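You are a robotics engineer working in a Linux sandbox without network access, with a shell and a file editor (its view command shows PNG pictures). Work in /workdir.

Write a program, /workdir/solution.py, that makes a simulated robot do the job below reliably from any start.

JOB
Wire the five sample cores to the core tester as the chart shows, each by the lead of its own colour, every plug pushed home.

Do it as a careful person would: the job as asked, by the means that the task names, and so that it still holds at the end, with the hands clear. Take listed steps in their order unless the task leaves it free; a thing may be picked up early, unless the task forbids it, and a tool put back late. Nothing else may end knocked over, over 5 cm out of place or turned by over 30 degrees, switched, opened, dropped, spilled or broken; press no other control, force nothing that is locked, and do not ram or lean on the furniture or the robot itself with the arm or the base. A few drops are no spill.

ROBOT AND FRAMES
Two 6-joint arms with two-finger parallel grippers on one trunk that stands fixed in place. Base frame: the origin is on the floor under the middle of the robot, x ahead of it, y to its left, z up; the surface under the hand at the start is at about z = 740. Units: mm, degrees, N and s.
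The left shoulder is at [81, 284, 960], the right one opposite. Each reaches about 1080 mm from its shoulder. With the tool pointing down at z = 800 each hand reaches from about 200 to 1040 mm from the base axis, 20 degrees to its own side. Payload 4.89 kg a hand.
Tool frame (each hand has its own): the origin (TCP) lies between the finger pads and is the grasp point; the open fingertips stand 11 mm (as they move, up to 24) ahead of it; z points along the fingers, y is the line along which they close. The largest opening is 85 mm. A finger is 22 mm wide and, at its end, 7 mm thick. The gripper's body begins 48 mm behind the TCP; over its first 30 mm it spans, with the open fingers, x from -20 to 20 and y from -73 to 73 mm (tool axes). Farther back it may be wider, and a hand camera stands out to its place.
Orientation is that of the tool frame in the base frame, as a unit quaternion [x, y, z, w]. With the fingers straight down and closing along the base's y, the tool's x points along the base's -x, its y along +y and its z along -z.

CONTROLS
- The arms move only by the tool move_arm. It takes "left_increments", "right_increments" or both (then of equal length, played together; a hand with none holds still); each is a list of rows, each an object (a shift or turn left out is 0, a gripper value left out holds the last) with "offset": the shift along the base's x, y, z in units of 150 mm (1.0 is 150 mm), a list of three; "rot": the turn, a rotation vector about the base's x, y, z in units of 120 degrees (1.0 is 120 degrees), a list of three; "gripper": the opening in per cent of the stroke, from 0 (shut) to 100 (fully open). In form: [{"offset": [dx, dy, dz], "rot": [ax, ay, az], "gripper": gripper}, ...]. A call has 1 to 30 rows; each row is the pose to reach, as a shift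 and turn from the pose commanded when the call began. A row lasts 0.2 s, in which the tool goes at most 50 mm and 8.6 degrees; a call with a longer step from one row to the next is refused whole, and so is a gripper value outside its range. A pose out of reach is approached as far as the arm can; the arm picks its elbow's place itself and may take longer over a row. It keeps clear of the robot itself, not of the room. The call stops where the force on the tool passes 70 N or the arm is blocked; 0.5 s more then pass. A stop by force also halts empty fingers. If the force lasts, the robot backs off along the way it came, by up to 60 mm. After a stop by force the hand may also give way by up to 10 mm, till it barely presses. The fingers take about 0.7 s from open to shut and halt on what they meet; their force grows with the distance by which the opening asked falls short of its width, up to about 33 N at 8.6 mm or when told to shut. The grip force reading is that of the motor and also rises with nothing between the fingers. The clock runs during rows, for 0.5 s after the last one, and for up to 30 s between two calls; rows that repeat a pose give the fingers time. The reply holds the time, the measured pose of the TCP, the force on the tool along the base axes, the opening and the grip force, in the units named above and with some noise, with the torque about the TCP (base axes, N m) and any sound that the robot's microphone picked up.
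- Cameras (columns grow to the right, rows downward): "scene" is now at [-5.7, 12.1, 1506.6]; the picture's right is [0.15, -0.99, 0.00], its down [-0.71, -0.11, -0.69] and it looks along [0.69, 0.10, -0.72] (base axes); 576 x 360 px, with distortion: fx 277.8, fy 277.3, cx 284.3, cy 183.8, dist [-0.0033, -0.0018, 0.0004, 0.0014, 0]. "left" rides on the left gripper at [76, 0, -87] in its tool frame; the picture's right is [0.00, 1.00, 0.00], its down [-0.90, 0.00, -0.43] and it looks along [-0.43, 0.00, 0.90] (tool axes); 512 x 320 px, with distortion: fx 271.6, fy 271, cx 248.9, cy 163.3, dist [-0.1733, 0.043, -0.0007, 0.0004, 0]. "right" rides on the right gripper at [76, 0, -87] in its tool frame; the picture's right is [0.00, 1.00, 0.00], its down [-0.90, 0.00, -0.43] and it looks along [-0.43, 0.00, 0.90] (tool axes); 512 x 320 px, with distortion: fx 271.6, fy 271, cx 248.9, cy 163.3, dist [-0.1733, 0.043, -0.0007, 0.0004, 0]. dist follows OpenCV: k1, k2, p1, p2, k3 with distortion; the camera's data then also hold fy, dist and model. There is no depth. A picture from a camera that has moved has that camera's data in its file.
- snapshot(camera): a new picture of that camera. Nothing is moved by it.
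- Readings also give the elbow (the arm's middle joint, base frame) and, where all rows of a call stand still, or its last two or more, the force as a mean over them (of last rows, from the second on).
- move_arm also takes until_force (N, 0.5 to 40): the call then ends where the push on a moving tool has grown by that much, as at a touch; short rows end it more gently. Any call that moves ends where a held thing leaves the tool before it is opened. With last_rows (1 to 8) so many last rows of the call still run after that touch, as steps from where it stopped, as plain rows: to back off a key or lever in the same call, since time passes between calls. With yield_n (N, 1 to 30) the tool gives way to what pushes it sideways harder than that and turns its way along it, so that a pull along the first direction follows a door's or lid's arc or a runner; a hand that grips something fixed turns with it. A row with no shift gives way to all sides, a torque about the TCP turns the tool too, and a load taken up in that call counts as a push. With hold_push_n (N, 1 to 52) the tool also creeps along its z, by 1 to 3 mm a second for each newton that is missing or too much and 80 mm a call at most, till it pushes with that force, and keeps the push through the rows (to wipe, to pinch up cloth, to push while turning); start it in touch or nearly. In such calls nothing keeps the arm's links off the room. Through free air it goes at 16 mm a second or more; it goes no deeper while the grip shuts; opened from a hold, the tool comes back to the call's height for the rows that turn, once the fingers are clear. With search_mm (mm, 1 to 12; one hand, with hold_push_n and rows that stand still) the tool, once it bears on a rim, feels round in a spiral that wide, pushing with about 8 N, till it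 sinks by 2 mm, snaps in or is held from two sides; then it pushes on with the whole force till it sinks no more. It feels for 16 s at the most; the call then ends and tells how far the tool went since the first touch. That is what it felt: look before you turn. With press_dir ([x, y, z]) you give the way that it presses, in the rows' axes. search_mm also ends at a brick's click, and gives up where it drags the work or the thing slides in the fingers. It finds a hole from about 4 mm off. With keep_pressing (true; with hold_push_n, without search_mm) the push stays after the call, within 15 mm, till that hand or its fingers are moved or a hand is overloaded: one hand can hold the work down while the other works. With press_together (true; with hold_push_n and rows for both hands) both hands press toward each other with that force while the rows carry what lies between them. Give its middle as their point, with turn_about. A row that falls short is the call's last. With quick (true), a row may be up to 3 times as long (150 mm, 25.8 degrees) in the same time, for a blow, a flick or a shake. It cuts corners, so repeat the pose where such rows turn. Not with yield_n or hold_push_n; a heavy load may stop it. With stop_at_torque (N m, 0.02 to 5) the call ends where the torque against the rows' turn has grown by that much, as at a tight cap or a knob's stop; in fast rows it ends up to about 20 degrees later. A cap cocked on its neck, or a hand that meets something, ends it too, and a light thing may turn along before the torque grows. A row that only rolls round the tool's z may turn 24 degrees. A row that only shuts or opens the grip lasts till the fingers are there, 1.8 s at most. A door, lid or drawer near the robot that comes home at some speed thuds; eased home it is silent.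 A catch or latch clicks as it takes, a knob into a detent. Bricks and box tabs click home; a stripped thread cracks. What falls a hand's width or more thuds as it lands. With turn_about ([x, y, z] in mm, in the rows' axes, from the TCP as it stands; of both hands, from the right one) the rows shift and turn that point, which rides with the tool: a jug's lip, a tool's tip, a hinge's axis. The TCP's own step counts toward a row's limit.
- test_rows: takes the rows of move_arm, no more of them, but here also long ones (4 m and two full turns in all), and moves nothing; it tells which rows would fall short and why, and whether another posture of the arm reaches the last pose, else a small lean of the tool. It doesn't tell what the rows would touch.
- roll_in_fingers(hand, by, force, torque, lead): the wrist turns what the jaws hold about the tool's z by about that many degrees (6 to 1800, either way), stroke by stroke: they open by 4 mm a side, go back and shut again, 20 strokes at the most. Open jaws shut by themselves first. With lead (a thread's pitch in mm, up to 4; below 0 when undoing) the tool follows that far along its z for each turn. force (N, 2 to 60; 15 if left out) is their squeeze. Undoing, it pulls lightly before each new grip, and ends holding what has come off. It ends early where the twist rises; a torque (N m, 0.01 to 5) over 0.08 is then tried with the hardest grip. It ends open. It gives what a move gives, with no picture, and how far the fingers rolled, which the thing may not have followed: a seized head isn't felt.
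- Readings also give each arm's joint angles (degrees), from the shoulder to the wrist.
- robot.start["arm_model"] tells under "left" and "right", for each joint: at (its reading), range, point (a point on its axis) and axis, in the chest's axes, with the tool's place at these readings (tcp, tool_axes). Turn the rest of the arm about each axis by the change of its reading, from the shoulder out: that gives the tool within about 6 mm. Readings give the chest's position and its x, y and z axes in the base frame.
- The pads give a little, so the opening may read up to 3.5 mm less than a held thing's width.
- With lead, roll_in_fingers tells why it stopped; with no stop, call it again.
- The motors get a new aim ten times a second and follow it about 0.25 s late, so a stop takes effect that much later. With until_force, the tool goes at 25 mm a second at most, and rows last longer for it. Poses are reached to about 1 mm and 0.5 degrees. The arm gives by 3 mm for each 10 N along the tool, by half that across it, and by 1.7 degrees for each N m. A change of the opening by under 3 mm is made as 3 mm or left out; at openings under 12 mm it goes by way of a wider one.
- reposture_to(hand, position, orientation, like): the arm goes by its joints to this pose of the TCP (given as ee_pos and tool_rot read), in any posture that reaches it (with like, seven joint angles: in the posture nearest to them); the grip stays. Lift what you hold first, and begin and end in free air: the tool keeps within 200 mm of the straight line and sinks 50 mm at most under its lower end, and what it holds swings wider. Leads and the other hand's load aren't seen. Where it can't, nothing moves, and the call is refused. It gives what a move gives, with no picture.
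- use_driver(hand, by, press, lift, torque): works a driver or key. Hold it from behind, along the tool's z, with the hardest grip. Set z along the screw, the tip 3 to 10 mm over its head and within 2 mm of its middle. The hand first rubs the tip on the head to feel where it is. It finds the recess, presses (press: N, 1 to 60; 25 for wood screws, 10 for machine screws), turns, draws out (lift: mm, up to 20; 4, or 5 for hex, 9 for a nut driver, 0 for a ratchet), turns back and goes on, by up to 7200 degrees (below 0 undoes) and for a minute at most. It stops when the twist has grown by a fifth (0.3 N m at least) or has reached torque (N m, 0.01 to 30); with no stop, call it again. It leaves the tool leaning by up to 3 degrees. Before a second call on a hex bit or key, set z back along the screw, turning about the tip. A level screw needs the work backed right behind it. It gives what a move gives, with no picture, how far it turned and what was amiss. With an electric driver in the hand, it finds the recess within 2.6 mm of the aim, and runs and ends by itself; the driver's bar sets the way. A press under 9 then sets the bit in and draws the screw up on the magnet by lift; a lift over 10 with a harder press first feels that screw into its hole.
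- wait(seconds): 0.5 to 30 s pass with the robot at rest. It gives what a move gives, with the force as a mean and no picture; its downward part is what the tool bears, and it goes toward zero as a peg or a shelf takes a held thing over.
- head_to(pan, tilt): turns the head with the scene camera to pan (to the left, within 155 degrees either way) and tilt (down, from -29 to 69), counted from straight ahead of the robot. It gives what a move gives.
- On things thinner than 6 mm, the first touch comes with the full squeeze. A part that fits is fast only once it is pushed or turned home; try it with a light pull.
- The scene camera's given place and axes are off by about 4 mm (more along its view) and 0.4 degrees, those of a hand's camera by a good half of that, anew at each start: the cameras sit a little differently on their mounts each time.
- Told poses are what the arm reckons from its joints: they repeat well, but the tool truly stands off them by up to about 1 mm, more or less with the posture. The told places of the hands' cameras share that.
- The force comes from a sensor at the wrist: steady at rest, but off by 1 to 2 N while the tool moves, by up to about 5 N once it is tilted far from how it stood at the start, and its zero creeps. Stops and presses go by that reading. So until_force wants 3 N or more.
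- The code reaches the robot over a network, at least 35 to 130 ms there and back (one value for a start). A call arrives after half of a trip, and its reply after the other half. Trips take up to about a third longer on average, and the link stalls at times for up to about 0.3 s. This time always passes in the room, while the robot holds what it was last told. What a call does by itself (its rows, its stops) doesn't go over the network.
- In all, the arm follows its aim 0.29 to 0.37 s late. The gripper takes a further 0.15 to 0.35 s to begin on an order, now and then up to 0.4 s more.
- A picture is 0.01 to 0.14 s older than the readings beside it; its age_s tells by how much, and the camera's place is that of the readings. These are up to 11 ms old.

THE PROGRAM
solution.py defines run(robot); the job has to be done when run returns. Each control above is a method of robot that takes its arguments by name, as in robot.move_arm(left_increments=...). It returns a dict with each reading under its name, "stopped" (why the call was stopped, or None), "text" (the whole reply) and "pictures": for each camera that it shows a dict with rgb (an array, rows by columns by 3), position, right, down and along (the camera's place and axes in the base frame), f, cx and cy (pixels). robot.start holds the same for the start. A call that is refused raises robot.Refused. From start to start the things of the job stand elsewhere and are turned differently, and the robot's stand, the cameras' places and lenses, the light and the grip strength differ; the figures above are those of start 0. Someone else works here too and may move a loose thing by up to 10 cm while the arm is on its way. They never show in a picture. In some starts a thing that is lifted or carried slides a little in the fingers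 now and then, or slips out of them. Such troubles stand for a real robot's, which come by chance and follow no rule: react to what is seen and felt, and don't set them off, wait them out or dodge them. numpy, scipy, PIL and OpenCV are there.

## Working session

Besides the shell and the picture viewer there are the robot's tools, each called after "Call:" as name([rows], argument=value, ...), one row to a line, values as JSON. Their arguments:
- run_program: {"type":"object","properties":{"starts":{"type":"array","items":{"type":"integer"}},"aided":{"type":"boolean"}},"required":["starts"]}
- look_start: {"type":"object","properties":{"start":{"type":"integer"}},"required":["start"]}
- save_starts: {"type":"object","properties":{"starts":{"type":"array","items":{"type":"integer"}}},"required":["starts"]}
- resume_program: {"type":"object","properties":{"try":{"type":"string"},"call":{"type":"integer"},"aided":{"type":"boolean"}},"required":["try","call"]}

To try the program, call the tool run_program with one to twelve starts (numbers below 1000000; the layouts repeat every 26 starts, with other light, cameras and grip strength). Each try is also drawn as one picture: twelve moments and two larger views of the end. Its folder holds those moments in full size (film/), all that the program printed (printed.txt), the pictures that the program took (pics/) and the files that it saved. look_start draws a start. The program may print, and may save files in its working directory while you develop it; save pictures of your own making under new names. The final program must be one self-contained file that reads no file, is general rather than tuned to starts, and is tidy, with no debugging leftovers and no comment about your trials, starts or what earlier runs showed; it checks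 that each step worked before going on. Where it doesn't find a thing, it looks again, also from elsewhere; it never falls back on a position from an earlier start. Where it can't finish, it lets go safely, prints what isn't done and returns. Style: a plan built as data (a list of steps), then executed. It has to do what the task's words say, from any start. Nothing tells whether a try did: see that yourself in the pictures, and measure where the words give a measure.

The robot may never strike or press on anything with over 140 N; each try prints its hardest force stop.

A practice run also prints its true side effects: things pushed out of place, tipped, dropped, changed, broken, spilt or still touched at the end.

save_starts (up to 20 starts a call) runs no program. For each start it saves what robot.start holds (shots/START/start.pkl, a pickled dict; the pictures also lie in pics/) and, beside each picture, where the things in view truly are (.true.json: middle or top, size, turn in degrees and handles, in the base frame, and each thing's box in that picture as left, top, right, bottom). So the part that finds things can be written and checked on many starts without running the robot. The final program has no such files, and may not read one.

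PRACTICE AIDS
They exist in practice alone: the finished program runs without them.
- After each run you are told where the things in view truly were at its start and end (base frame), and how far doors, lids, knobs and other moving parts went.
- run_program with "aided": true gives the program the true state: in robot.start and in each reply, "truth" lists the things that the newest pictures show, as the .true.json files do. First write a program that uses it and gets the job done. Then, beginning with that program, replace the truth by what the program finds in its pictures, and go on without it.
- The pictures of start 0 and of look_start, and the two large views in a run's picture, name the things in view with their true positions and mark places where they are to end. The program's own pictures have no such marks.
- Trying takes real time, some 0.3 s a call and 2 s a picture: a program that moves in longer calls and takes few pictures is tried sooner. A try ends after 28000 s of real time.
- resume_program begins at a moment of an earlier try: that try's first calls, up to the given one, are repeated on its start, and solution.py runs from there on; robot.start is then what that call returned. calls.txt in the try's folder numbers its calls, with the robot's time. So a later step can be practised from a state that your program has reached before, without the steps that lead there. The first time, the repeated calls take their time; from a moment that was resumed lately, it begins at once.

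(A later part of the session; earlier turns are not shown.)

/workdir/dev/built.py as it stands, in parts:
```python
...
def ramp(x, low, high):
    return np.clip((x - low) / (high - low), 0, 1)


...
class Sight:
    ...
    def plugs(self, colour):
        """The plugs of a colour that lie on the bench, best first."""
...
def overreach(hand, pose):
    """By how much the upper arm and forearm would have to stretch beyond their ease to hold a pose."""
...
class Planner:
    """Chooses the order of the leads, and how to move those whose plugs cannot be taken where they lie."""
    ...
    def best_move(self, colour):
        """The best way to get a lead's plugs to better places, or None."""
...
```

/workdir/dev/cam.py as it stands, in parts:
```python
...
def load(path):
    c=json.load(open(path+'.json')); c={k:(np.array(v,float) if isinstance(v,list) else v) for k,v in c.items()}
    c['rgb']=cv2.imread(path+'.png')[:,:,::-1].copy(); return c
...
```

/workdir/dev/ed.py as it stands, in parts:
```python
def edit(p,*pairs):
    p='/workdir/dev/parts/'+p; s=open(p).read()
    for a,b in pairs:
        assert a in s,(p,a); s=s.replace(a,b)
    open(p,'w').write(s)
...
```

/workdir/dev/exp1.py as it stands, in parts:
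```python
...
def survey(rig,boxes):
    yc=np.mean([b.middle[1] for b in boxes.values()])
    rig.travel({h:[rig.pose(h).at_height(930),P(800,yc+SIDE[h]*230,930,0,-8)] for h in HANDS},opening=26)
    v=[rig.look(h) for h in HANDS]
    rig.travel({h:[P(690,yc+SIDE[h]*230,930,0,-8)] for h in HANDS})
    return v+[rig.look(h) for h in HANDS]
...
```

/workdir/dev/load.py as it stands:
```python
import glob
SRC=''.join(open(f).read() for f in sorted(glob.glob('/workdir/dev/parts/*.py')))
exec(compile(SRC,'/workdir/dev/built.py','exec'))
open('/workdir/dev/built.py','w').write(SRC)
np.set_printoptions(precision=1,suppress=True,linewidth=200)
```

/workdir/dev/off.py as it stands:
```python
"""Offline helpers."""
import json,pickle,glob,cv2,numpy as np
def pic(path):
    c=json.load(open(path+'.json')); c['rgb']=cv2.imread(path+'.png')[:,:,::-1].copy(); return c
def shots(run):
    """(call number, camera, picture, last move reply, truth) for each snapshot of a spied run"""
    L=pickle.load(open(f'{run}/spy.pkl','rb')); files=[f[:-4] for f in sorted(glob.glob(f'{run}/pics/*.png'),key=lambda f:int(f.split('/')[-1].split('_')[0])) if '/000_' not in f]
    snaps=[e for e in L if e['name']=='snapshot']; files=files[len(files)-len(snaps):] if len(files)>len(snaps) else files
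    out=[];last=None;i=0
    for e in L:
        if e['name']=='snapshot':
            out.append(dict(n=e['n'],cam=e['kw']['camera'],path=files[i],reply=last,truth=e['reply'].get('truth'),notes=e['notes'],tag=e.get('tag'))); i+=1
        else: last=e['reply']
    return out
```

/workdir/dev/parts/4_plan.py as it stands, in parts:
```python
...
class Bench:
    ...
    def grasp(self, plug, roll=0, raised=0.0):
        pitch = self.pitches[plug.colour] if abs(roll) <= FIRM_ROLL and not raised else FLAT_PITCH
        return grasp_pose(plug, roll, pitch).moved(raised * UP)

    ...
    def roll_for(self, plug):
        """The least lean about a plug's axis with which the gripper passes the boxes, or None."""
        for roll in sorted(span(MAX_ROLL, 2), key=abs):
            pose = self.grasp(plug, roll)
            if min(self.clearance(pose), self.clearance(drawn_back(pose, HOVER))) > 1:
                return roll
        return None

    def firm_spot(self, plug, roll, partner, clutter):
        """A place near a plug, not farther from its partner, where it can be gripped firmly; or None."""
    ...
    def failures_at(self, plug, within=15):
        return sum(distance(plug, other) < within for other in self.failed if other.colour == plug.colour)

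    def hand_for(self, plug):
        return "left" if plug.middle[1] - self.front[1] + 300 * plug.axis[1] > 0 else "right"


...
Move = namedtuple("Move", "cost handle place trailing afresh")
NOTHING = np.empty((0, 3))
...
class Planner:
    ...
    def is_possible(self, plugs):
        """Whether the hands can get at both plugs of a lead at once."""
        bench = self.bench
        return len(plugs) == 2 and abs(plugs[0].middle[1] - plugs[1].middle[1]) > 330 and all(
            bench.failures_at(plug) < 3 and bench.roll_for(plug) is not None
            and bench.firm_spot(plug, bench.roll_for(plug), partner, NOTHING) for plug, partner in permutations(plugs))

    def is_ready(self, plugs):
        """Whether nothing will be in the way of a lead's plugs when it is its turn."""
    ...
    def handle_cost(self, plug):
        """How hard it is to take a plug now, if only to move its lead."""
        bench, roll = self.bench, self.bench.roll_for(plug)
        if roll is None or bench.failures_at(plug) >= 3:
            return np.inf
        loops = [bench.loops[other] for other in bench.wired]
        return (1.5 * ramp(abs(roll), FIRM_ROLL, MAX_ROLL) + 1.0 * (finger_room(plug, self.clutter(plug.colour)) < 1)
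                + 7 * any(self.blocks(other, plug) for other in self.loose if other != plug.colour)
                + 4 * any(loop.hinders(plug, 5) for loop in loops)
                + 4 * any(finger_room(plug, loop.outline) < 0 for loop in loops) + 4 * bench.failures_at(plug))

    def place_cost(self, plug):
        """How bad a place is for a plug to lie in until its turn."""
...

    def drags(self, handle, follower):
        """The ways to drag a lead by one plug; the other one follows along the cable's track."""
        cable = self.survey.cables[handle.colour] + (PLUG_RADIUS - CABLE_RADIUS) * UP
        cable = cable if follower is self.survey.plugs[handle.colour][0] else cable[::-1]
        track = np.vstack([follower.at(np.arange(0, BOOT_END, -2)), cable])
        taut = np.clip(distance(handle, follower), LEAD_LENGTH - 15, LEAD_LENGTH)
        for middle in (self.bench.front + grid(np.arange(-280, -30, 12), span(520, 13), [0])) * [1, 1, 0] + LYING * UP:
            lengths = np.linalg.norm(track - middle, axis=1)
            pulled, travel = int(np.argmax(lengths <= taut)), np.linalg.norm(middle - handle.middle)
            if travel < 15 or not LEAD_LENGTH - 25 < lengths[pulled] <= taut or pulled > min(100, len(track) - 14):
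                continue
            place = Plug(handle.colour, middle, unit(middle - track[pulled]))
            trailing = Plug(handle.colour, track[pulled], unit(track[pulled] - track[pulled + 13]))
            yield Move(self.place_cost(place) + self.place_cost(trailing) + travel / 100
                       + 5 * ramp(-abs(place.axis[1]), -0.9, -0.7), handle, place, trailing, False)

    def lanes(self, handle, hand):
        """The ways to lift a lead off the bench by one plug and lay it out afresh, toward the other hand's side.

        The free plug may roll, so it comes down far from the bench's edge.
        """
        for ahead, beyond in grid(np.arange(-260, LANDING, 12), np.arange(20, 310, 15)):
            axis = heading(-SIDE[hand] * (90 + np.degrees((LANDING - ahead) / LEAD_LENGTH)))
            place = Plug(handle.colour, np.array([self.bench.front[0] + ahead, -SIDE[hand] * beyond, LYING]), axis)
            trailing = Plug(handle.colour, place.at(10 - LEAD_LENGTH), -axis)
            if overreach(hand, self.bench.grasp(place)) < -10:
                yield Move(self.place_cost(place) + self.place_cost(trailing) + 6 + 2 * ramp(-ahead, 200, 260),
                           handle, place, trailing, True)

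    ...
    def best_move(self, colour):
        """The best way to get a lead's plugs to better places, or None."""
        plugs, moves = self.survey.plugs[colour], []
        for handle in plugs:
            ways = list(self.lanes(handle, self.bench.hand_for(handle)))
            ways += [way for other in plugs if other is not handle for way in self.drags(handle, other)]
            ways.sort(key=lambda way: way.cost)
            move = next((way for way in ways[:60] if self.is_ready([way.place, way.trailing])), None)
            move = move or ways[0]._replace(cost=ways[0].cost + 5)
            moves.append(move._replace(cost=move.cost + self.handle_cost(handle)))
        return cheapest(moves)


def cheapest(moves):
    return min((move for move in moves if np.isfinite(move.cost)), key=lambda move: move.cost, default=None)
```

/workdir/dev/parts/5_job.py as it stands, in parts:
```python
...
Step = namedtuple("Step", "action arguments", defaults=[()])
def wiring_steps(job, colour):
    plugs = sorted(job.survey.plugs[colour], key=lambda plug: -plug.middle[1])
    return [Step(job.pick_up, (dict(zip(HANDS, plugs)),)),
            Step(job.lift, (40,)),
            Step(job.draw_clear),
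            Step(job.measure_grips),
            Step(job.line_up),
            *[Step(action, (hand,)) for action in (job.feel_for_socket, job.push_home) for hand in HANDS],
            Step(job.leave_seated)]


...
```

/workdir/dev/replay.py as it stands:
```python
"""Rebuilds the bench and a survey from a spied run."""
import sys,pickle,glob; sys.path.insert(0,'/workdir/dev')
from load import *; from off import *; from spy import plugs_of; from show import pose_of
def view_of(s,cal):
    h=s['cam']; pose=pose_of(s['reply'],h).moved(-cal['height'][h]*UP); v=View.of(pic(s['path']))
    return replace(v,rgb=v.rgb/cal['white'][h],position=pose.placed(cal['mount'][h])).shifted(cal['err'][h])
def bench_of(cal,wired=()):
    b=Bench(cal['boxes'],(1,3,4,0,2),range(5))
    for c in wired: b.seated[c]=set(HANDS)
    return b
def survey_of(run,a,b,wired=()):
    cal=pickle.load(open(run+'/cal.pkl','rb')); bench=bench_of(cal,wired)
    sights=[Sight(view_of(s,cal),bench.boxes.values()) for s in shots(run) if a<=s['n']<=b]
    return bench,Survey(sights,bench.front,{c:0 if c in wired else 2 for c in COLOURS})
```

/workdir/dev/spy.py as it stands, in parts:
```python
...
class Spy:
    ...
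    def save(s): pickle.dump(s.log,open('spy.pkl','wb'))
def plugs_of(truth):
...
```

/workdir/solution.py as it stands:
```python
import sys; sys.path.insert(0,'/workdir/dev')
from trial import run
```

Call:
run_program(starts=[3007,3033,3059,3085], aided=true)

```text
start 3007: the program ran to its end; ended at 662 s after 311 calls; force stops 0; side effects: none; picture: runs/042_start3007/film.png
truly, at the start (base frame, mm): grey test lead middle [669.0, 138.0, 743.0]; test plug middle [670.0, 391.0, 746.0], turned 5.0 degrees; test plug middle [667.0, -114.0, 746.0], turned -167.0 degrees; green test lead middle [708.0, 122.0, 743.0]; test plug middle [705.0, 379.0, 746.0], turned 1.0 degrees; test plug middle [709.0, -137.0, 746.0], turned 180.0 degrees; brown test lead middle [684.0, 12.0, 744.0]; test plug middle [635.0, 263.0, 746.0], turned 9.0 degrees; test plug middle [701.0, -244.0, 746.0], turned -178.0 degrees; blue test lead middle [821.0, 167.0, 743.0]; test plug middle [859.0, 416.0, 746.0], turned -1.0 degrees; test plug middle [822.0, -73.0, 747.0], turned -143.0 degrees; black test lead middle [795.0, -46.0, 743.0]; test plug middle [796.0, 201.0, 747.0], turned -148.0 degrees; test plug middle [768.0, -297.0, 747.0], turned 4.0 degrees
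truly, at the end (base frame, mm): grey test lead middle [734.0, 70.0, 762.0]; test plug middle [863.0, 161.0, 785.0], turned 90.0 degrees; test plug middle [863.0, -25.0, 785.0], turned 90.0 degrees; green test lead middle [761.0, 66.0, 771.0]; test plug middle [863.0, 245.0, 785.0], turned 66.0 degrees; test plug middle [863.0, -109.0, 785.0], turned 93.0 degrees; brown test lead middle [736.0, 167.0, 763.0]; test plug middle [863.0, 287.0, 785.0], turned 77.0 degrees; test plug middle [863.0, 59.0, 785.0], turned 94.0 degrees; blue test lead middle [779.0, 135.0, 770.0]; test plug middle [863.0, -67.0, 785.0], turned 90.0 degrees; test plug middle [863.0, 329.0, 785.0], turned 90.0 degrees; black test lead middle [740.0, 124.0, 757.0]; test plug middle [863.0, 203.0, 785.0], turned 87.0 degrees; test plug middle [863.0, 17.0, 785.0], turned 101.0 degrees
The chart shows brown to 1, black to 2, grey to 3, blue to 4, green to 5.
pick_up: the blue plug is not held alone: the fingers shut to 3 mm
pick_up: the blue plug is not held alone: the fingers shut to 2 mm
All five cores are wired.

start 3033: the program ran to its end; ended at 439 s after 217 calls; force stops 0; side effects: none; picture: runs/042_start3033/film.png
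truly, at the start (base frame, mm): grey test lead middle [669.0, 137.0, 743.0]; test plug middle [670.0, 391.0, 746.0], turned 5.0 degrees; test plug middle [667.0, -114.0, 746.0], turned -167.0 degrees; green test lead middle [708.0, 121.0, 743.0]; test plug middle [705.0, 379.0, 746.0], turned 1.0 degrees; test plug middle [709.0, -137.0, 746.0], turned 180.0 degrees; brown test lead middle [684.0, 12.0, 744.0]; test plug middle [635.0, 263.0, 746.0], turned 8.0 degrees; test plug middle [700.0, -244.0, 746.0], turned -178.0 degrees; blue test lead middle [821.0, 167.0, 743.0]; test plug middle [859.0, 416.0, 746.0], turned -1.0 degrees; test plug middle [821.0, -73.0, 747.0], turned -143.0 degrees; black test lead middle [795.0, -46.0, 743.0]; test plug middle [796.0, 201.0, 747.0], turned -148.0 degrees; test plug middle [768.0, -297.0, 747.0], turned 4.0 degrees
truly, at the end (base frame, mm): grey test lead middle [734.0, 64.0, 760.0]; test plug middle [863.0, 161.0, 785.0], turned 49.0 degrees; test plug middle [863.0, -25.0, 785.0], turned 119.0 degrees; green test lead middle [762.0, 66.0, 770.0]; test plug middle [863.0, 245.0, 785.0], turned -76.0 degrees; test plug middle [863.0, -109.0, 785.0], turned -113.0 degrees; brown test lead middle [737.0, 167.0, 759.0]; test plug middle [863.0, 287.0, 785.0], turned -85.0 degrees; test plug middle [863.0, 59.0, 785.0], turned -96.0 degrees; blue test lead middle [780.0, 132.0, 761.0]; test plug middle [863.0, 329.0, 785.0], turned -28.0 degrees; test plug middle [863.0, -67.0, 785.0], turned 87.0 degrees; black test lead middle [764.0, 109.0, 758.0]; test plug middle [863.0, 203.0, 785.0], turned -88.0 degrees; test plug middle [863.0, 17.0, 785.0], turned -91.0 degrees
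The chart shows brown to 1, black to 2, grey to 3, blue to 4, green to 5.
All five cores are wired.

start 3059: the program ran to its end; ended at 495 s after 222 calls; force stops 0; side effects: none; picture: runs/042_start3059/film.png
truly, at the start (base frame, mm): grey test lead middle [669.0, 137.0, 743.0]; test plug middle [670.0, 391.0, 746.0], turned 5.0 degrees; test plug middle [667.0, -114.0, 746.0], turned -167.0 degrees; green test lead middle [708.0, 121.0, 743.0]; test plug middle [705.0, 379.0, 746.0], turned 1.0 degrees; test plug middle [709.0, -137.0, 746.0], turned 180.0 degrees; brown test lead middle [684.0, 12.0, 744.0]; test plug middle [635.0, 263.0, 746.0], turned 8.0 degrees; test plug middle [700.0, -244.0, 746.0], turned -178.0 degrees; blue test lead middle [821.0, 167.0, 743.0]; test plug middle [859.0, 416.0, 746.0], turned -1.0 degrees; test plug middle [821.0, -73.0, 747.0], turned -143.0 degrees; black test lead middle [795.0, -46.0, 743.0]; test plug middle [796.0, 201.0, 747.0], turned -148.0 degrees; test plug middle [768.0, -297.0, 747.0], turned 4.0 degrees
truly, at the end (base frame, mm): grey test lead middle [733.0, 63.0, 761.0]; test plug middle [863.0, 161.0, 785.0], turned -76.0 degrees; test plug middle [863.0, -25.0, 785.0], turned 114.0 degrees; green test lead middle [761.0, 66.0, 771.0]; test plug middle [863.0, 245.0, 785.0], turned -76.0 degrees; test plug middle [863.0, -109.0, 785.0], turned 105.0 degrees; brown test lead middle [737.0, 167.0, 763.0]; test plug middle [863.0, 287.0, 785.0], turned -83.0 degrees; test plug middle [863.0, 59.0, 785.0], turned -107.0 degrees; blue test lead middle [781.0, 129.0, 771.0]; test plug middle [863.0, -67.0, 785.0], turned -90.0 degrees; test plug middle [863.0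, 329.0, 785.0], turned -91.0 degrees; black test lead middle [737.0, 117.0, 757.0]; test plug middle [863.0, 203.0, 785.0], turned 87.0 degrees; test plug middle [863.0, 17.0, 785.0], turned 97.0 degrees
The chart shows brown to 1, black to 2, grey to 3, blue to 4, green to 5.
All five cores are wired.

start 3085: the program ran to its end; ended at 658 s after 312 calls; force stops 0; side effects: none; picture: runs/042_start3085/film.png
truly, at the start (base frame, mm): grey test lead middle [669.0, 137.0, 743.0]; test plug middle [670.0, 391.0, 746.0], turned 5.0 degrees; test plug middle [667.0, -114.0, 746.0], turned -167.0 degrees; green test lead middle [708.0, 121.0, 743.0]; test plug middle [705.0, 379.0, 746.0], turned 1.0 degrees; test plug middle [709.0, -137.0, 746.0], turned 180.0 degrees; brown test lead middle [684.0, 12.0, 744.0]; test plug middle [635.0, 263.0, 746.0], turned 8.0 degrees; test plug middle [700.0, -244.0, 746.0], turned -178.0 degrees; blue test lead middle [821.0, 167.0, 743.0]; test plug middle [859.0, 416.0, 746.0], turned -1.0 degrees; test plug middle [821.0, -73.0, 747.0], turned -143.0 degrees; black test lead middle [795.0, -46.0, 743.0]; test plug middle [796.0, 201.0, 747.0], turned -148.0 degrees; test plug middle [768.0, -297.0, 747.0], turned 4.0 degrees
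truly, at the end (base frame, mm): grey test lead middle [733.0, 65.0, 760.0]; test plug middle [863.0, 161.0, 785.0], turned 40.0 degrees; test plug middle [863.0, -25.0, 785.0], turned -100.0 degrees; green test lead middle [761.0, 67.0, 769.0]; test plug middle [863.0, 245.0, 785.0], turned -80.0 degrees; test plug middle [863.0, -109.0, 785.0], turned -121.0 degrees; brown test lead middle [737.0, 169.0, 760.0]; test plug middle [863.0, 287.0, 785.0], turned -81.0 degrees; test plug middle [863.0, 59.0, 785.0], turned -119.0 degrees; blue test lead middle [784.0, 131.0, 757.0]; test plug middle [863.0, 329.0, 785.0], turned 84.0 degrees; test plug middle [863.0, -66.0, 785.0], turned -98.0 degrees; black test lead middle [734.0, 102.0, 758.0]; test plug middle [863.0, 17.0, 785.0], turned -85.0 degrees; test plug middle [863.0, 203.0, 785.0], turned -95.0 degrees
The chart shows brown to 1, black to 2, grey to 3, blue to 4, green to 5.
pick_up: the blue plug has something in the way beside it
All five cores are wired.
```

```bash
cd /workdir; cp tmp/final_033.py solution.py; for r in runs/042*; do echo == $r; grep -E "pick_up|drag_to|lay_afresh|SETBACK|take_seated|doubts" $r/trace.txt | cut -c1-150; done; python dev/summ.py runs/042* | cut -c1-170
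```

```text
== runs/042_start3007
#32 t=34 pick_up {'left': ('black', array([795., 201.]), 107), 'right': ('black', array([ 766., -295.]), -87)}
#66 t=109 pick_up {'left': ('blue', array([870., 421.]), 35)}
#72 t=121 lay_afresh left [723. -35.]
#88 t=180 pick_up {'right': ('blue', array([756., 232.]), -44)}
   SETBACK the blue plug is not held alone: the fingers shut to 3 mm
#102 t=206 pick_up {'right': ('blue', array([763., 246.]), -32)}
   SETBACK the blue plug is not held alone: the fingers shut to 2 mm
#116 t=230 pick_up {'right': ('blue', array([711., -40.]), -32)}
#122 t=242 drag_to right [ 631. -240.]
#133 t=267 pick_up {'right': ('grey', array([ 667., -120.]), -85)}
#139 t=280 drag_to right [ 775. -188.]
#150 t=303 pick_up {'left': ('blue', array([714., 270.]), 72), 'right': ('blue', array([ 630., -236.]), -81)}
#189 t=387 pick_up {'left': ('brown', array([636., 263.]), 107), 'right': ('brown', array([ 700., -241.]), -92)}
#223 t=467 pick_up {'left': ('grey', array([620., 373.]), 100)}
#229 t=480 drag_to left [619. 436.]
#240 t=500 pick_up {'left': ('grey', array([618., 436.]), 98), 'right': ('grey', array([718., -71.]), -75)}
#279 t=586 pick_up {'left': ('green', array([690., 371.]), 94), 'right': ('green', array([ 713., -146.]), -91)}
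    doubts {}
== runs/042_start3033
#32 t=34 pick_up {'left': ('black', array([794., 200.]), 107)}
#38 t=48 drag_to left [775. 369.]
#49 t=72 pick_up {'left': ('blue', array([859., 416.]), 89), 'right': ('blue', array([822., -75.]), -64)}
#83 t=139 pick_up {'left': ('black', array([762., 347.]), 83), 'right': ('black', array([ 791., -165.]), -71)}
#117 t=210 pick_up {'left': ('brown', array([634., 262.]), 98), 'right': ('brown', array([ 701., -244.]), -88)}
#151 t=288 pick_up {'left': ('grey', array([671., 392.]), 94), 'right': ('grey', array([ 668., -116.]), -76)}
#185 t=364 pick_up {'left': ('green', array([706., 379.]), 90), 'right': ('green', array([ 709., -138.]), -89)}
    doubts {}
== runs/042_start3059
#32 t=32 pick_up {'left': ('black', array([794., 202.]), 108), 'right': ('black', array([ 768., -295.]), -87)}
#66 t=109 pick_up {'left': ('blue', array([870., 420.]), 37)}
#72 t=122 lay_afresh left [723. -35.]
#88 t=181 pick_up {'left': ('blue', array([707., 429.]), 76), 'right': ('blue', array([729., -39.]), -78)}
#122 t=258 pick_up {'left': ('brown', array([632., 270.]), 90), 'right': ('brown', array([ 701., -242.]), -86)}
#156 t=338 pick_up {'left': ('grey', array([670., 396.]), 89), 'right': ('grey', array([ 668., -117.]), -77)}
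#190 t=416 pick_up {'left': ('green', array([706., 381.]), 90), 'right': ('green', array([ 710., -137.]), -89)}
    doubts {}
== runs/042_start3085
#32 t=31 pick_up {'left': ('black', array([795., 203.]), 107)}
#38 t=44 drag_to left [620. 175.]
#49 t=69 pick_up {'left': ('blue', array([860., 417.]), 87), 'right': ('blue', array([771., -64.]), -61)}
   SETBACK the blue plug has something in the way beside it
#71 t=107 pick_up {'left': ('blue', array([861., 418.]), 86)}
#77 t=121 drag_to left [824. 474.]
#88 t=141 pick_up {'left': ('blue', array([825., 476.]), 84), 'right': ('blue', array([785., -35.]), -79)}
#139 t=230 pick_up {'right': ('black', array([783.,  15.]), 9)}
#145 t=245 lay_afresh right [724. 170.]
#161 t=307 pick_up {'left': ('black', array([720., 170.]), 84), 'right': ('black', array([ 744., -340.]), -79)}
#200 t=392 pick_up {'left': ('brown', array([636., 265.]), 101), 'right': ('brown', array([ 701., -244.]), -87)}
#234 t=474 pick_up {'left': ('grey', array([672., 393.]), 94), 'right': ('grey', array([ 668., -115.]), -76)}
#268 t=553 pick_up {'left': ('green', array([707., 380.]), 89), 'right': ('green', array([ 711., -137.]), -90)}
    doubts {('grey', 'right'): 2.5}
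#299 t=627 take_seated grey right 2.5
    doubts {}
== runs/042_start3007 t=662 calls 311 drags 3 | All five cores are wired.
   #88 t=180 pick_up {'right': ('blue', arr SETBACK the blue plug is not held alone: the fingers shut to 3 mm
   #102 t=206 pick_up {'right': ('blue', ar SETBACK the blue plug is not held alone: the fingers shut to 2 mm
       doubts {}
   lineup 51 right black [-0.1 -1.   3.1] 90
   lineup 298 right green [-0.1 -0.5  4.2] 91
== runs/042_start3033 t=439 calls 217 drags 1 | All five cores are wired.
       doubts {}
== runs/042_start3059 t=495 calls 222 drags 0 | All five cores are wired.
       doubts {}
== runs/042_start3085 t=658 calls 312 drags 2 | All five cores are wired.
   #49 t=69 pick_up {'left': ('blue', array SETBACK the blue plug has something in the way beside it
       doubts {('grey', 'right'): 2.5}
       doubts {}
   slide 304 push_home right grey [ 7.4 -0.1 -1.3 -1.3]
```

```bash
cd /workdir; python dev/show.py runs/042_start3007 66 100 | cut -c1-200; python - <<'EOF'
import sys,pickle; sys.path.insert(0,'dev')
from spy import plugs_of
for run in ('042_start3007','042_start3059'):
  L=pickle.load(open(f'runs/{run}/spy.pkl','rb'))
  for e in L:
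    if 66<=e['n']<=88 and e['name']!='snapshot':
        T=e['reply'].get('truth'); 
        print(e['n'],e['tag'][:22],[(p[1].astype(int).tolist(),p[3]) for p in plugs_of(T) if p[0]=='blue'])
EOF
python - <<'EOF'
import sys; sys.path.insert(0,'/workdir/dev')
from off import shots
from PIL import Image
S=[s for s in shots('/workdir/runs/042_start3007') if 60<=s['n']<=118]
print([(s['n'],s['cam']) for s in S])
W=Image.new('RGB',(2050,1280))
for i,s in enumerate(S[:16]): W.paste(Image.open(s['path'] if s['path'].endswith('png') else s['path']+'.png').convert('RGB'),(513*(i%4),320*(i//4)))
W.save('/workdir/tmp/v.png')
EOF
```

```text
66 survey_bench snapshot {'camera': 'right'}
67 hover | l [869.6 431.3 825.2] [34 6 -6] F[ 0 -1 0] w22.4 | r [ 625.3 -429.3 977.7] [0 0 0] F[0 0 1] w22.4 
68 pick_up/locate snapshot {'camera': 'left'}
69 pick_up | l [851.9 418.5 820.7] [34 6 -6] F[1 0 0] w22.4 
70 close_on | l [859.7 416.9 766.6] [34 6 -6] F[0 0 1] w22.4 stopped in row 2 (left hand): the force on the tool changed by as much as was as
71 close_on | l [860.7 416.8 766.5] [34 7 -6] F[0 0 3] w12.8 
72 lift | l [853.4 415.3 790.5] [34 6 -6] F[ 0 0 -1] w12.8 ih[-0.3 -0.2 0.6] t90 
73 lay_afresh | l [ 725.2 429.5 1295. ] [-90 32  0] F[ 0 0 -1] w12.8 ih[-0.4 -0.  1.2] t115 
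74 lay_afresh | l [ 724.2 428.9 1267. ] [-90 32  0] F[ 0 1 -1] w12.8 ih[-0.9 -0.3 1.4] t115 
75 lay_afresh wait {'seconds': 3}
76 lay_afresh | l [ 722.9  91.3 1016.9] [-90 20  0] F[0 1 0] w12.8 ih[-0.4 0.2 1.4] t104 
77 lay_afresh | l [723.  6.7 833.1] [-90 10  0] F[0 0 0] w12.8 ih[-0.6 -0.  1.6] t94 
78 lay_afresh | l [722.2 -24.5 791.5] [-90  6  0] F[ 0 0 -1] w12.8 ih[-0.8 -0.  0.7] t90 
79 put_down | l [722.2 -24.5 767.2] [-90  6  0] F[-1 -1 1] w12.8 ih[-0.8 -0.  1. ] t90 
80 withdraw | l [722.2 -24.5 767.2] [-90  6  0] F[-1 0 1] w22.4 
81 withdraw | l [722.5 -17.6 898.5] [-90  6  0] F[ 0 0 -2] w22.4 
82 rise_free | l [722.5 -17.7 998.9] [-90  6  0] F[-1 0 -1] w22.4 | r [ 625.2 -429.3 997.4] [0 0 0] F[0 0 0] w22.4 
83 survey_bench | l [853.6 339.4 948.7] [ 0 -8 0] F[ 0 -1 0] w22.4 | r [ 852.4 -120.7 947.6] [ 0 -8 0] F[0 1 0] w22.4 
84 survey_bench snapshot {'camera': 'left'}
85 survey_bench snapshot {'camera': 'right'}
86 survey_bench | l [698.2 342.1 948.9] [ 0 -8 0] F[-1 0 1] w22.4 | r [ 698. -118.  947.8] [ 0 -8 0] F[0 1 0] w22.4 
87 survey_bench snapshot {'camera': 'left'}
88 survey_bench snapshot {'camera': 'right'}
89 hover | l [623.6 650.9 978.5] [0 0 0] F[ 0 -1 0] w22.4 | r [723.8 202.7 823.4] [-43  6  0] F[0 0 1] w22.4 
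90 pick_up/locate snapshot {'camera': 'right'}
91 pick_up | r [709.8 217.7 817.8] [-44  6  0] F[0 0 0] w22.4 
92 close_on | r [717.3 218.3 767.7] [-43  6  0] F[0 0 2] w22.4 stopped in row 2 (right hand): the force on the tool changed by as much as was a
93 close_on | r [717.8 216.4 768.7] [-43  6  0] F[ 2 -1 4] w2.8 
94 withdraw | r [717.9 215.9 769.1] [-43  6  0] F[0 0 0] w21.6 
95 withdraw | r [700.9 211.9 895.4] [-43  6  0] F[0 0 0] w21.6 
96 rise_free | l [623.5 650.3 998.8] [0 0 0] F[-1 1 0] w22.4 | r [677.4 193.8 998.1] [-43  6  0] F[0 0 0] w21.6 
97 survey_bench | l [852.8 340.8 948.6] [ 0 -8 0] F[-1 0 0] w22.4 | r [ 852.7 -119.6 948. ] [ 0 -8 0] F[0 1 1] w21.6 
98 survey_bench snapshot {'camera': 'left'}
99 survey_bench snapshot {'camera': 'right'}
100 survey_bench | l [697.4 340.9 948.4] [ 0 -8 0] F[-1 0 0] w22.4 | r [ 698. -118.8 946.8] [ 0 -8 0] F[1 1 0] w21.6 
67 pick_up/hover [([870, 421, 747], 90), ([747, 17, 747], 90)]
69 pick_up [([870, 421, 747], 90), ([747, 17, 747], 90)]
70 pick_up/close_on [([870, 421, 747], 90), ([747, 17, 747], 90)]
71 pick_up/close_on [([870, 421, 746], 90), ([747, 17, 747], 90)]
72 lift [([863, 419, 770], 90), ([747, 17, 747], 90)]
73 lay_afresh [([725, 412, 1281], 115), ([748, 244, 832], 35)]
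74 lay_afresh [([724, 412, 1253], 115), ([748, 244, 832], 35)]
75 lay_afresh [([724, 412, 1253], 115), ([748, 244, 832], 35)]
76 lay_afresh [([723, 77, 1000], 104), ([758, 237, 747], 90)]
77 lay_afresh [([723, -4, 814], 94), ([754, 231, 747], 90)]
78 lay_afresh [([722, -34, 771], 90), ([754, 232, 747], 90)]
79 put_down [([722, -34, 747], 90), ([755, 233, 747], 90)]
80 put_down/let_go/withdr [([722, -37, 748], 79), ([755, 233, 747], 90)]
81 put_down/let_go/withdr [([722, -37, 748], 80), ([755, 233, 747], 90)]
82 put_down/let_go/rise_f [([722, -37, 748], 80), ([755, 233, 747], 90)]
83 survey_bench [([722, -37, 748], 80), ([755, 233, 747], 90)]
86 survey_bench [([722, -37, 748], 80), ([755, 233, 747], 90)]
67 pick_up/hover [([871, 418, 747], 90), ([769, 20, 747], 90)]
69 pick_up [([871, 418, 747], 90), ([769, 20, 747], 90)]
70 pick_up/close_on [([871, 418, 747], 90), ([769, 20, 747], 90)]
71 pick_up/close_on [([871, 419, 746], 90), ([769, 20, 747], 90)]
72 lift [([865, 419, 769], 90), ([770, 20, 747], 90)]
73 lay_afresh [([725, 412, 1283], 115), ([703, 611, 817], 19)]
74 lay_afresh [([725, 411, 1253], 115), ([729, 409, 764], 22)]
75 lay_afresh [([725, 411, 1253], 115), ([726, 423, 764], 22)]
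76 lay_afresh [([724, 76, 1000], 104), ([704, 420, 746], 90)]
77 lay_afresh [([723, -4, 813], 93), ([707, 427, 746], 90)]
78 lay_afresh [([722, -35, 771], 90), ([706, 428, 747], 90)]
79 put_down [([723, -35, 747], 90), ([705, 428, 747], 90)]
80 put_down/let_go/withdr [([728, -39, 747], 88), ([708, 428, 746], 90)]
81 put_down/let_go/withdr [([729, -39, 747], 90), ([709, 428, 746], 90)]
82 put_down/let_go/rise_f [([729, -39, 747], 90), ([709, 428, 746], 90)]
83 survey_bench [([729, -39, 747], 90), ([709, 428, 746], 90)]
86 survey_bench [([729, -39, 747], 90), ([709, 428, 746], 90)]
[(62, 'left'), (63, 'right'), (65, 'left'), (66, 'right'), (68, 'left'), (84, 'left'), (85, 'right'), (87, 'left'), (88, 'right'), (90, 'right'), (98, 'left'), (99, 'right'), (101, 'left'), (102, 'right'), (104, 'right'), (112, 'left'), (113, 'right'), (115, 'left'), (116, 'right'), (118, 'right')]
```

View /workdir/tmp/v.png

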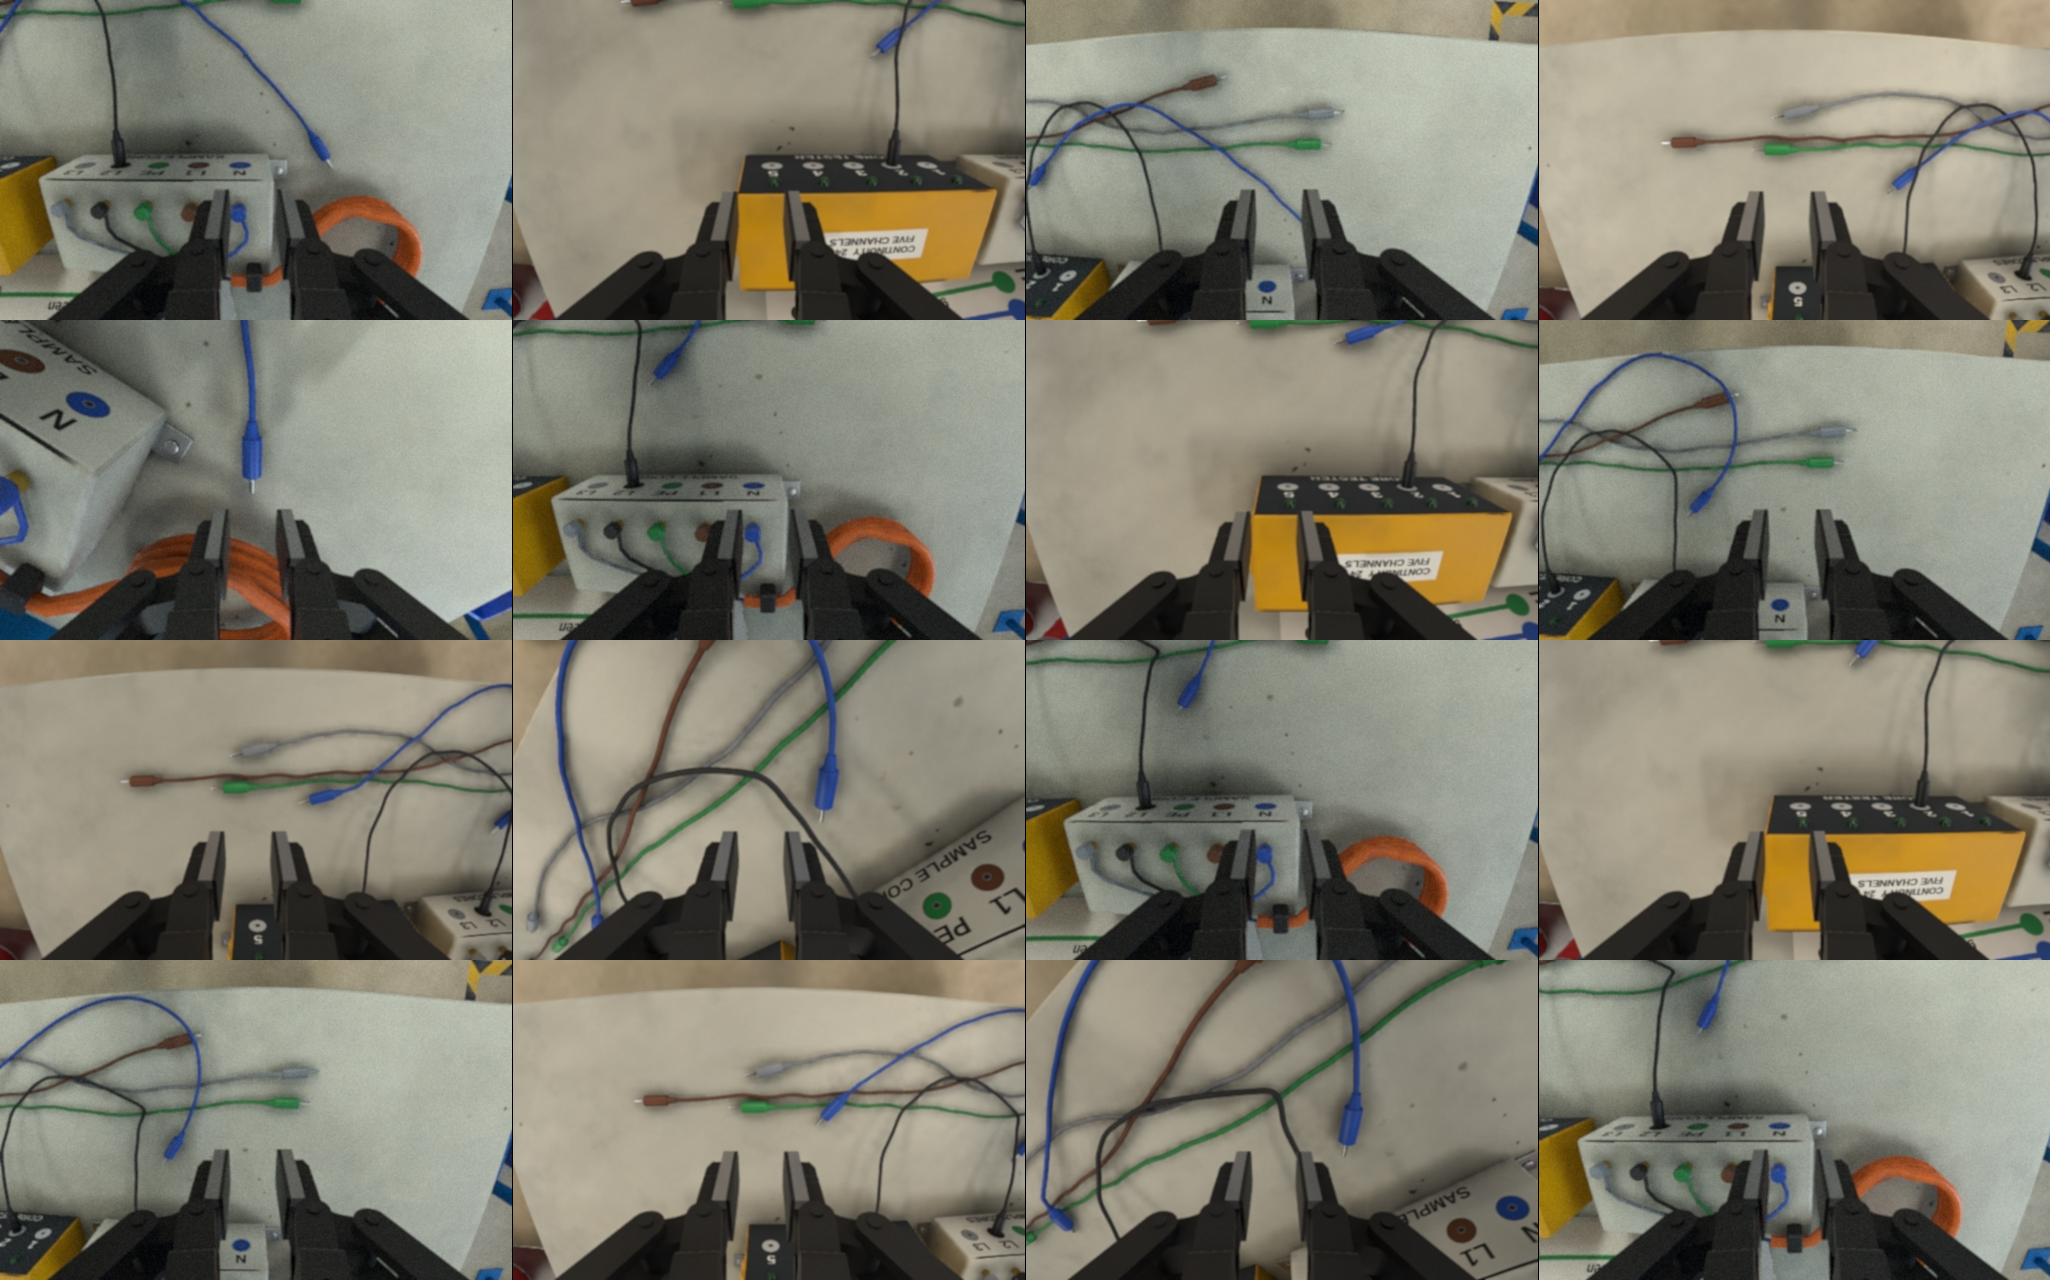

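```bash
cd /workdir; cat tmp/plan26.py; python - <<'EOF'
import sys; sys.path.insert(0,'dev')
from ed import edit,between
edit('4_plan.py',
('''    def hand_for(self, plug):
        return "left" if plug.middle[1] - self.front[1] + 300 * plug.axis[1] > 0 else "right"
''','''    def reaches(self, hand, plug, spare=-2):
        return overreach(hand, self.grasp(plug)) < -spare

    def hand_for(self, plug):
        """The hand on the side that a plug points to, unless it lies too far from that one."""
        hand = "left" if plug.middle[1] - self.front[1] + 300 * plug.axis[1] > 0 else "right"
        return hand if self.reaches(hand, plug) else OTHER[hand]
'''),
('''        return len(plugs) == 2 and abs(plugs[0].middle[1] - plugs[1].middle[1]) > 330 and all(
            bench.failures_at(plug) < 3 and bench.roll_for(plug) is not None
            and bench.firm_spot(plug, bench.roll_for(plug), partner, NOTHING) for plug, partner in permutations(plugs))
''','''        return len(plugs) == 2 and abs(plugs[0].middle[1] - plugs[1].middle[1]) > 330 and all(
            bench.reaches(hand, plug) and bench.failures_at(plug) < 3 and bench.roll_for(plug) is not None
            and bench.firm_spot(plug, bench.roll_for(plug), by_hand(plugs)[OTHER[hand]], NOTHING)
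            for hand, plug in by_hand(plugs).items())
'''),
('''        if roll is None or bench.failures_at(plug) >= 3:''','''        if roll is None or bench.failures_at(plug) >= 3 or not bench.reaches(bench.hand_for(plug), plug):'''),
('''    def drags(self, handle, follower):''','''    def drags(self, handle, follower, hand):'''),
('''            yield Move(self.place_cost(place) + self.place_cost(trailing) + travel / 100
                       + 5 * ramp(-abs(place.axis[1]), -0.9, -0.7), handle, place, trailing, False)
''','''            if self.bench.reaches(hand, place, 10):
                yield Move(self.place_cost(place) + self.place_cost(trailing) + travel / 100
                           + 5 * ramp(-abs(place.axis[1]), -0.9, -0.7), handle, place, trailing, False)
'''),
('''            if overreach(hand, self.bench.grasp(place)) < -10:''','''            if self.bench.reaches(hand, place, 10):'''),
('''            ways = list(self.lanes(handle, self.bench.hand_for(handle)))
            ways += [way for other in plugs if other is not handle for way in self.drags(handle, other)]
''','''            hand = self.bench.hand_for(handle)
            ways = list(self.lanes(handle, hand))
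            ways += [way for other in plugs if other is not handle for way in self.drags(handle, other, hand)]
'''),
('''def cheapest(moves):''','''def by_hand(plugs):
    """The two plugs of a lead, each with the hand on its side."""
    return dict(zip(HANDS, sorted(plugs, key=lambda plug: -plug.middle[1])))


def cheapest(moves):'''))
edit('5_job.py',('''    plugs = sorted(job.survey.plugs[colour], key=lambda plug: -plug.middle[1])
    return [Step(job.pick_up, (dict(zip(HANDS, plugs)),)),''','''    return [Step(job.pick_up, (by_hand(job.survey.plugs[colour]),)),'''))
EOF
grep -n "drags(" -r tmp/*.py dev/*.py | grep -v built | grep -v final_
```

```text
import sys,pickle,time,json; sys.path.insert(0,'dev')
from load import *; from spy import plugs_of
CAL=pickle.load(open('tmp/cal.pkl','rb'))
def ys_of(s):
    if s<12: return CAL[s][1]['left'].middle[1]
    v=View.of(pickle.load(open(f'shots/{s}/start.pkl','rb'))['pictures']['scene']); best=None
    for y in (94.5,144.5,194.5,244.5,294.5):
        q=sample(v.rgb,v.project(grid([900,930],[y-269-100,y-269+100,y-269-125,y-269+125],[852]))); o=(q[:,0]-q[:,2])/(q.sum(1)+1)
        sc=o[[0,1,4,5]].sum()-o[[2,3,6,7]].sum()
        if best is None or sc>best[0]: best=(sc,y)
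    return best[1]
STACK=['blue','brown','green','black','grey']
class Fake:
    def __init__(s,plugs):
        s.plugs=plugs; s.stack=list(STACK); s.update()
    def update(s):
        s.cables={}
        for c,(a,b) in s.plugs.items():
            t=np.linspace(0,1,200)[:,None]; A,B=a.at(BOOT_END),b.at(BOOT_END); s.cables[c]=(1-t)**3*A+3*t*(1-t)**2*(A-120*a.axis)+3*t*t*(1-t)*(B-120*b.axis)+t**3*B-4.5*UP
    def lies_on(s,u,l): return float(cdist(s.cables[u],s.cables[l]).min()<3 and s.stack.index(u)>s.stack.index(l))
for s in range(26):
    T=plugs_of(json.load(open(f'shots/{s}/pics/000_scene.true.json'))); ys=ys_of(s)
    bench=Bench({'left':Box(np.array([874.5,ys,785]),0),'right':Box(np.array([874.5,ys-269,785]),0)},[STACK.index(c) for c in COLOURS],range(5))
    P={c:[Plug(c,t[1]*[1,1,0]+LYING*UP,heading(t[2]),1) for t in T if t[0]==c] for c in COLOURS}
    if any(len(v)!=2 for v in P.values()): print(s,'incomplete'); continue
    sv=Fake(P); out=[]; t0=time.time()
    for it in range(6):
        pl=Planner(bench,sv); bad=[c for c in pl.order if not pl.is_ready(P[c])]
        if not bad: break
        c=bad[0]; d=pl.best_move(c)
        if d is None: out.append(c+' STUCK'); break
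        plug,place=d.handle,d.place; o=[p for p in P[c] if p is not plug][0]; L=np.linalg.norm(place.middle-o.middle); pull=max(0,L-516)
        out.append(f"{c}-{bench.hand_for(plug)[0]} r{bench.roll_for(plug):.0f} {(place.middle-plug.middle)[:2].round().astype(int)} {d.cost:.1f}{' AFRESH' if d.afresh else ''}")
        ax=unit(plug.middle-o.middle)
        P[c]=[place,Plug(c,place.at(-506),-place.axis) if d.afresh else Plug(c,o.middle+pull*ax,unit(o.axis-pull/40*ax))]; sv.update()
    viol=[(a,b) for a,b in combinations(pl.order,2) if sv.lies_on(b,a)]
    print(s,' '.join(c[:4] for c in pl.order),out,'VIOL' if viol else '',viol or '','%.1f'%(time.time()-t0))
tmp/fallback_015.py:900:    def drags(self, handle, follower):
tmp/fallback_015.py:929:            ways += [way for other in plugs if other is not handle for way in self.drags(handle, other)]
tmp/h17.py:7:        ways=list(P.lanes(h,bench.hand_for(h)))+[w for o in sv.plugs['blue'] if o is not h for w in P.drags(h,o)]
```

```bash
cd /workdir; sed 's/^    sv=Fake(P); out=\[\]/    print("   overreach",max(round(overreach(h,bench.grasp(p))) for c in P for h,p in by_hand(P[c]).items())); sv=Fake(P); out=[]/' tmp/plan26.py > tmp/plan26b.py; python tmp/plan26b.py | paste - - | cut -c1-220; python - <<'EOF'
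import sys; sys.path.insert(0,'/workdir/dev')
from replay import *
bench,sv=survey_of('runs/042_start3007',83,88,['black'])
P=Planner(bench,sv); m=P.best_move('blue'); print(m.cost,m.handle.middle,bench.hand_for(m.handle),m.place.middle,m.afresh)
EOF
```

```text
   overreach -127	0 blac brow blue grey gree []   0.1
   overreach -51	1 blac gree blue brow grey ['blue-r r0 [ -6 -80] 2.2']   1.7
   overreach -64	2 blac blue brow grey gree []   0.2
   overreach -101	3 grey blac brow gree blue ['grey-r r0 [ -4 -64] 2.5']   1.4
   overreach -56	4 blac blue brow grey gree []   0.2
   overreach -70	5 blac grey gree brow blue ['green-l r0 [-138 -541] 6.7 AFRESH']   1.5
   overreach -97	6 brow blac grey blue gree ['black-l r0 [-96  34] 1.9', 'grey-l r0 [-76   3] 2.0']   4.3
   overreach -110	7 blac brow grey gree blue ['black-r r0 [ -42 -131] 2.4', 'brown-l r0 [-4 26] 0.9']   3.8
   overreach -107	8 blac grey blue gree brow []   0.2
   overreach -101	9 blac brow blue grey gree ['black-r r0 [-134 -189] 4.4', 'grey-l r0 [ 58 105] 2.7']   2.9
   overreach -89	10 blac brow grey gree blue []   0.2
   overreach -61	11 blue blac brow grey gree ['black-r r0 [-108  300] 7.5 AFRESH']   1.6
   overreach -28	12 grey blac brow gree blue []   0.2
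   overreach -74	13 blac blue grey brow gree []   0.2
   overreach -83	14 blac gree brow grey blue ['brown-l r0 [-112  -11] 1.7']   1.5
   overreach -107	15 blac brow blue grey gree ['grey-l r0 [-38  52] 1.8']   1.8
   overreach -103	16 blac gree grey brow blue []   0.2
   overreach -83	17 blac blue grey brow gree []   0.2
   overreach -75	18 brow blue blac grey gree ['black-l r-12 [ -98 -341] 15.1 AFRESH']   1.9
   overreach -49	19 gree blac brow grey blue ['black-r r4 [-10 -24] 4.2']   1.8
   overreach -106	20 blac brow blue grey gree ['black-r r0 [   4 -129] 4.6']   1.4
   overreach -106	21 blac brow grey blue gree []   0.2
   overreach -62	22 blue blac grey gree brow []   0.2
   overreach -87	23 blue blac brow grey gree []   0.2
   overreach -120	24 blac blue brow grey gree []   0.2
   overreach -58	25 blac blue brow grey gree []   0.2
5.532511733159414 [755.9 232.3 746.5] left [810.7 448.8 746.5] False
```

```bash
cd /workdir; python -c "import sys;sys.path.insert(0,'dev');import load"; cp dev/built.py solution.py; cp solution.py tmp/final_043.py; rm -rf tmp/parts_043; cp -r dev/parts tmp/parts_043; awk 'length>120' solution.py; wc -l solution.py
```

```text
1578 solution.py
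```

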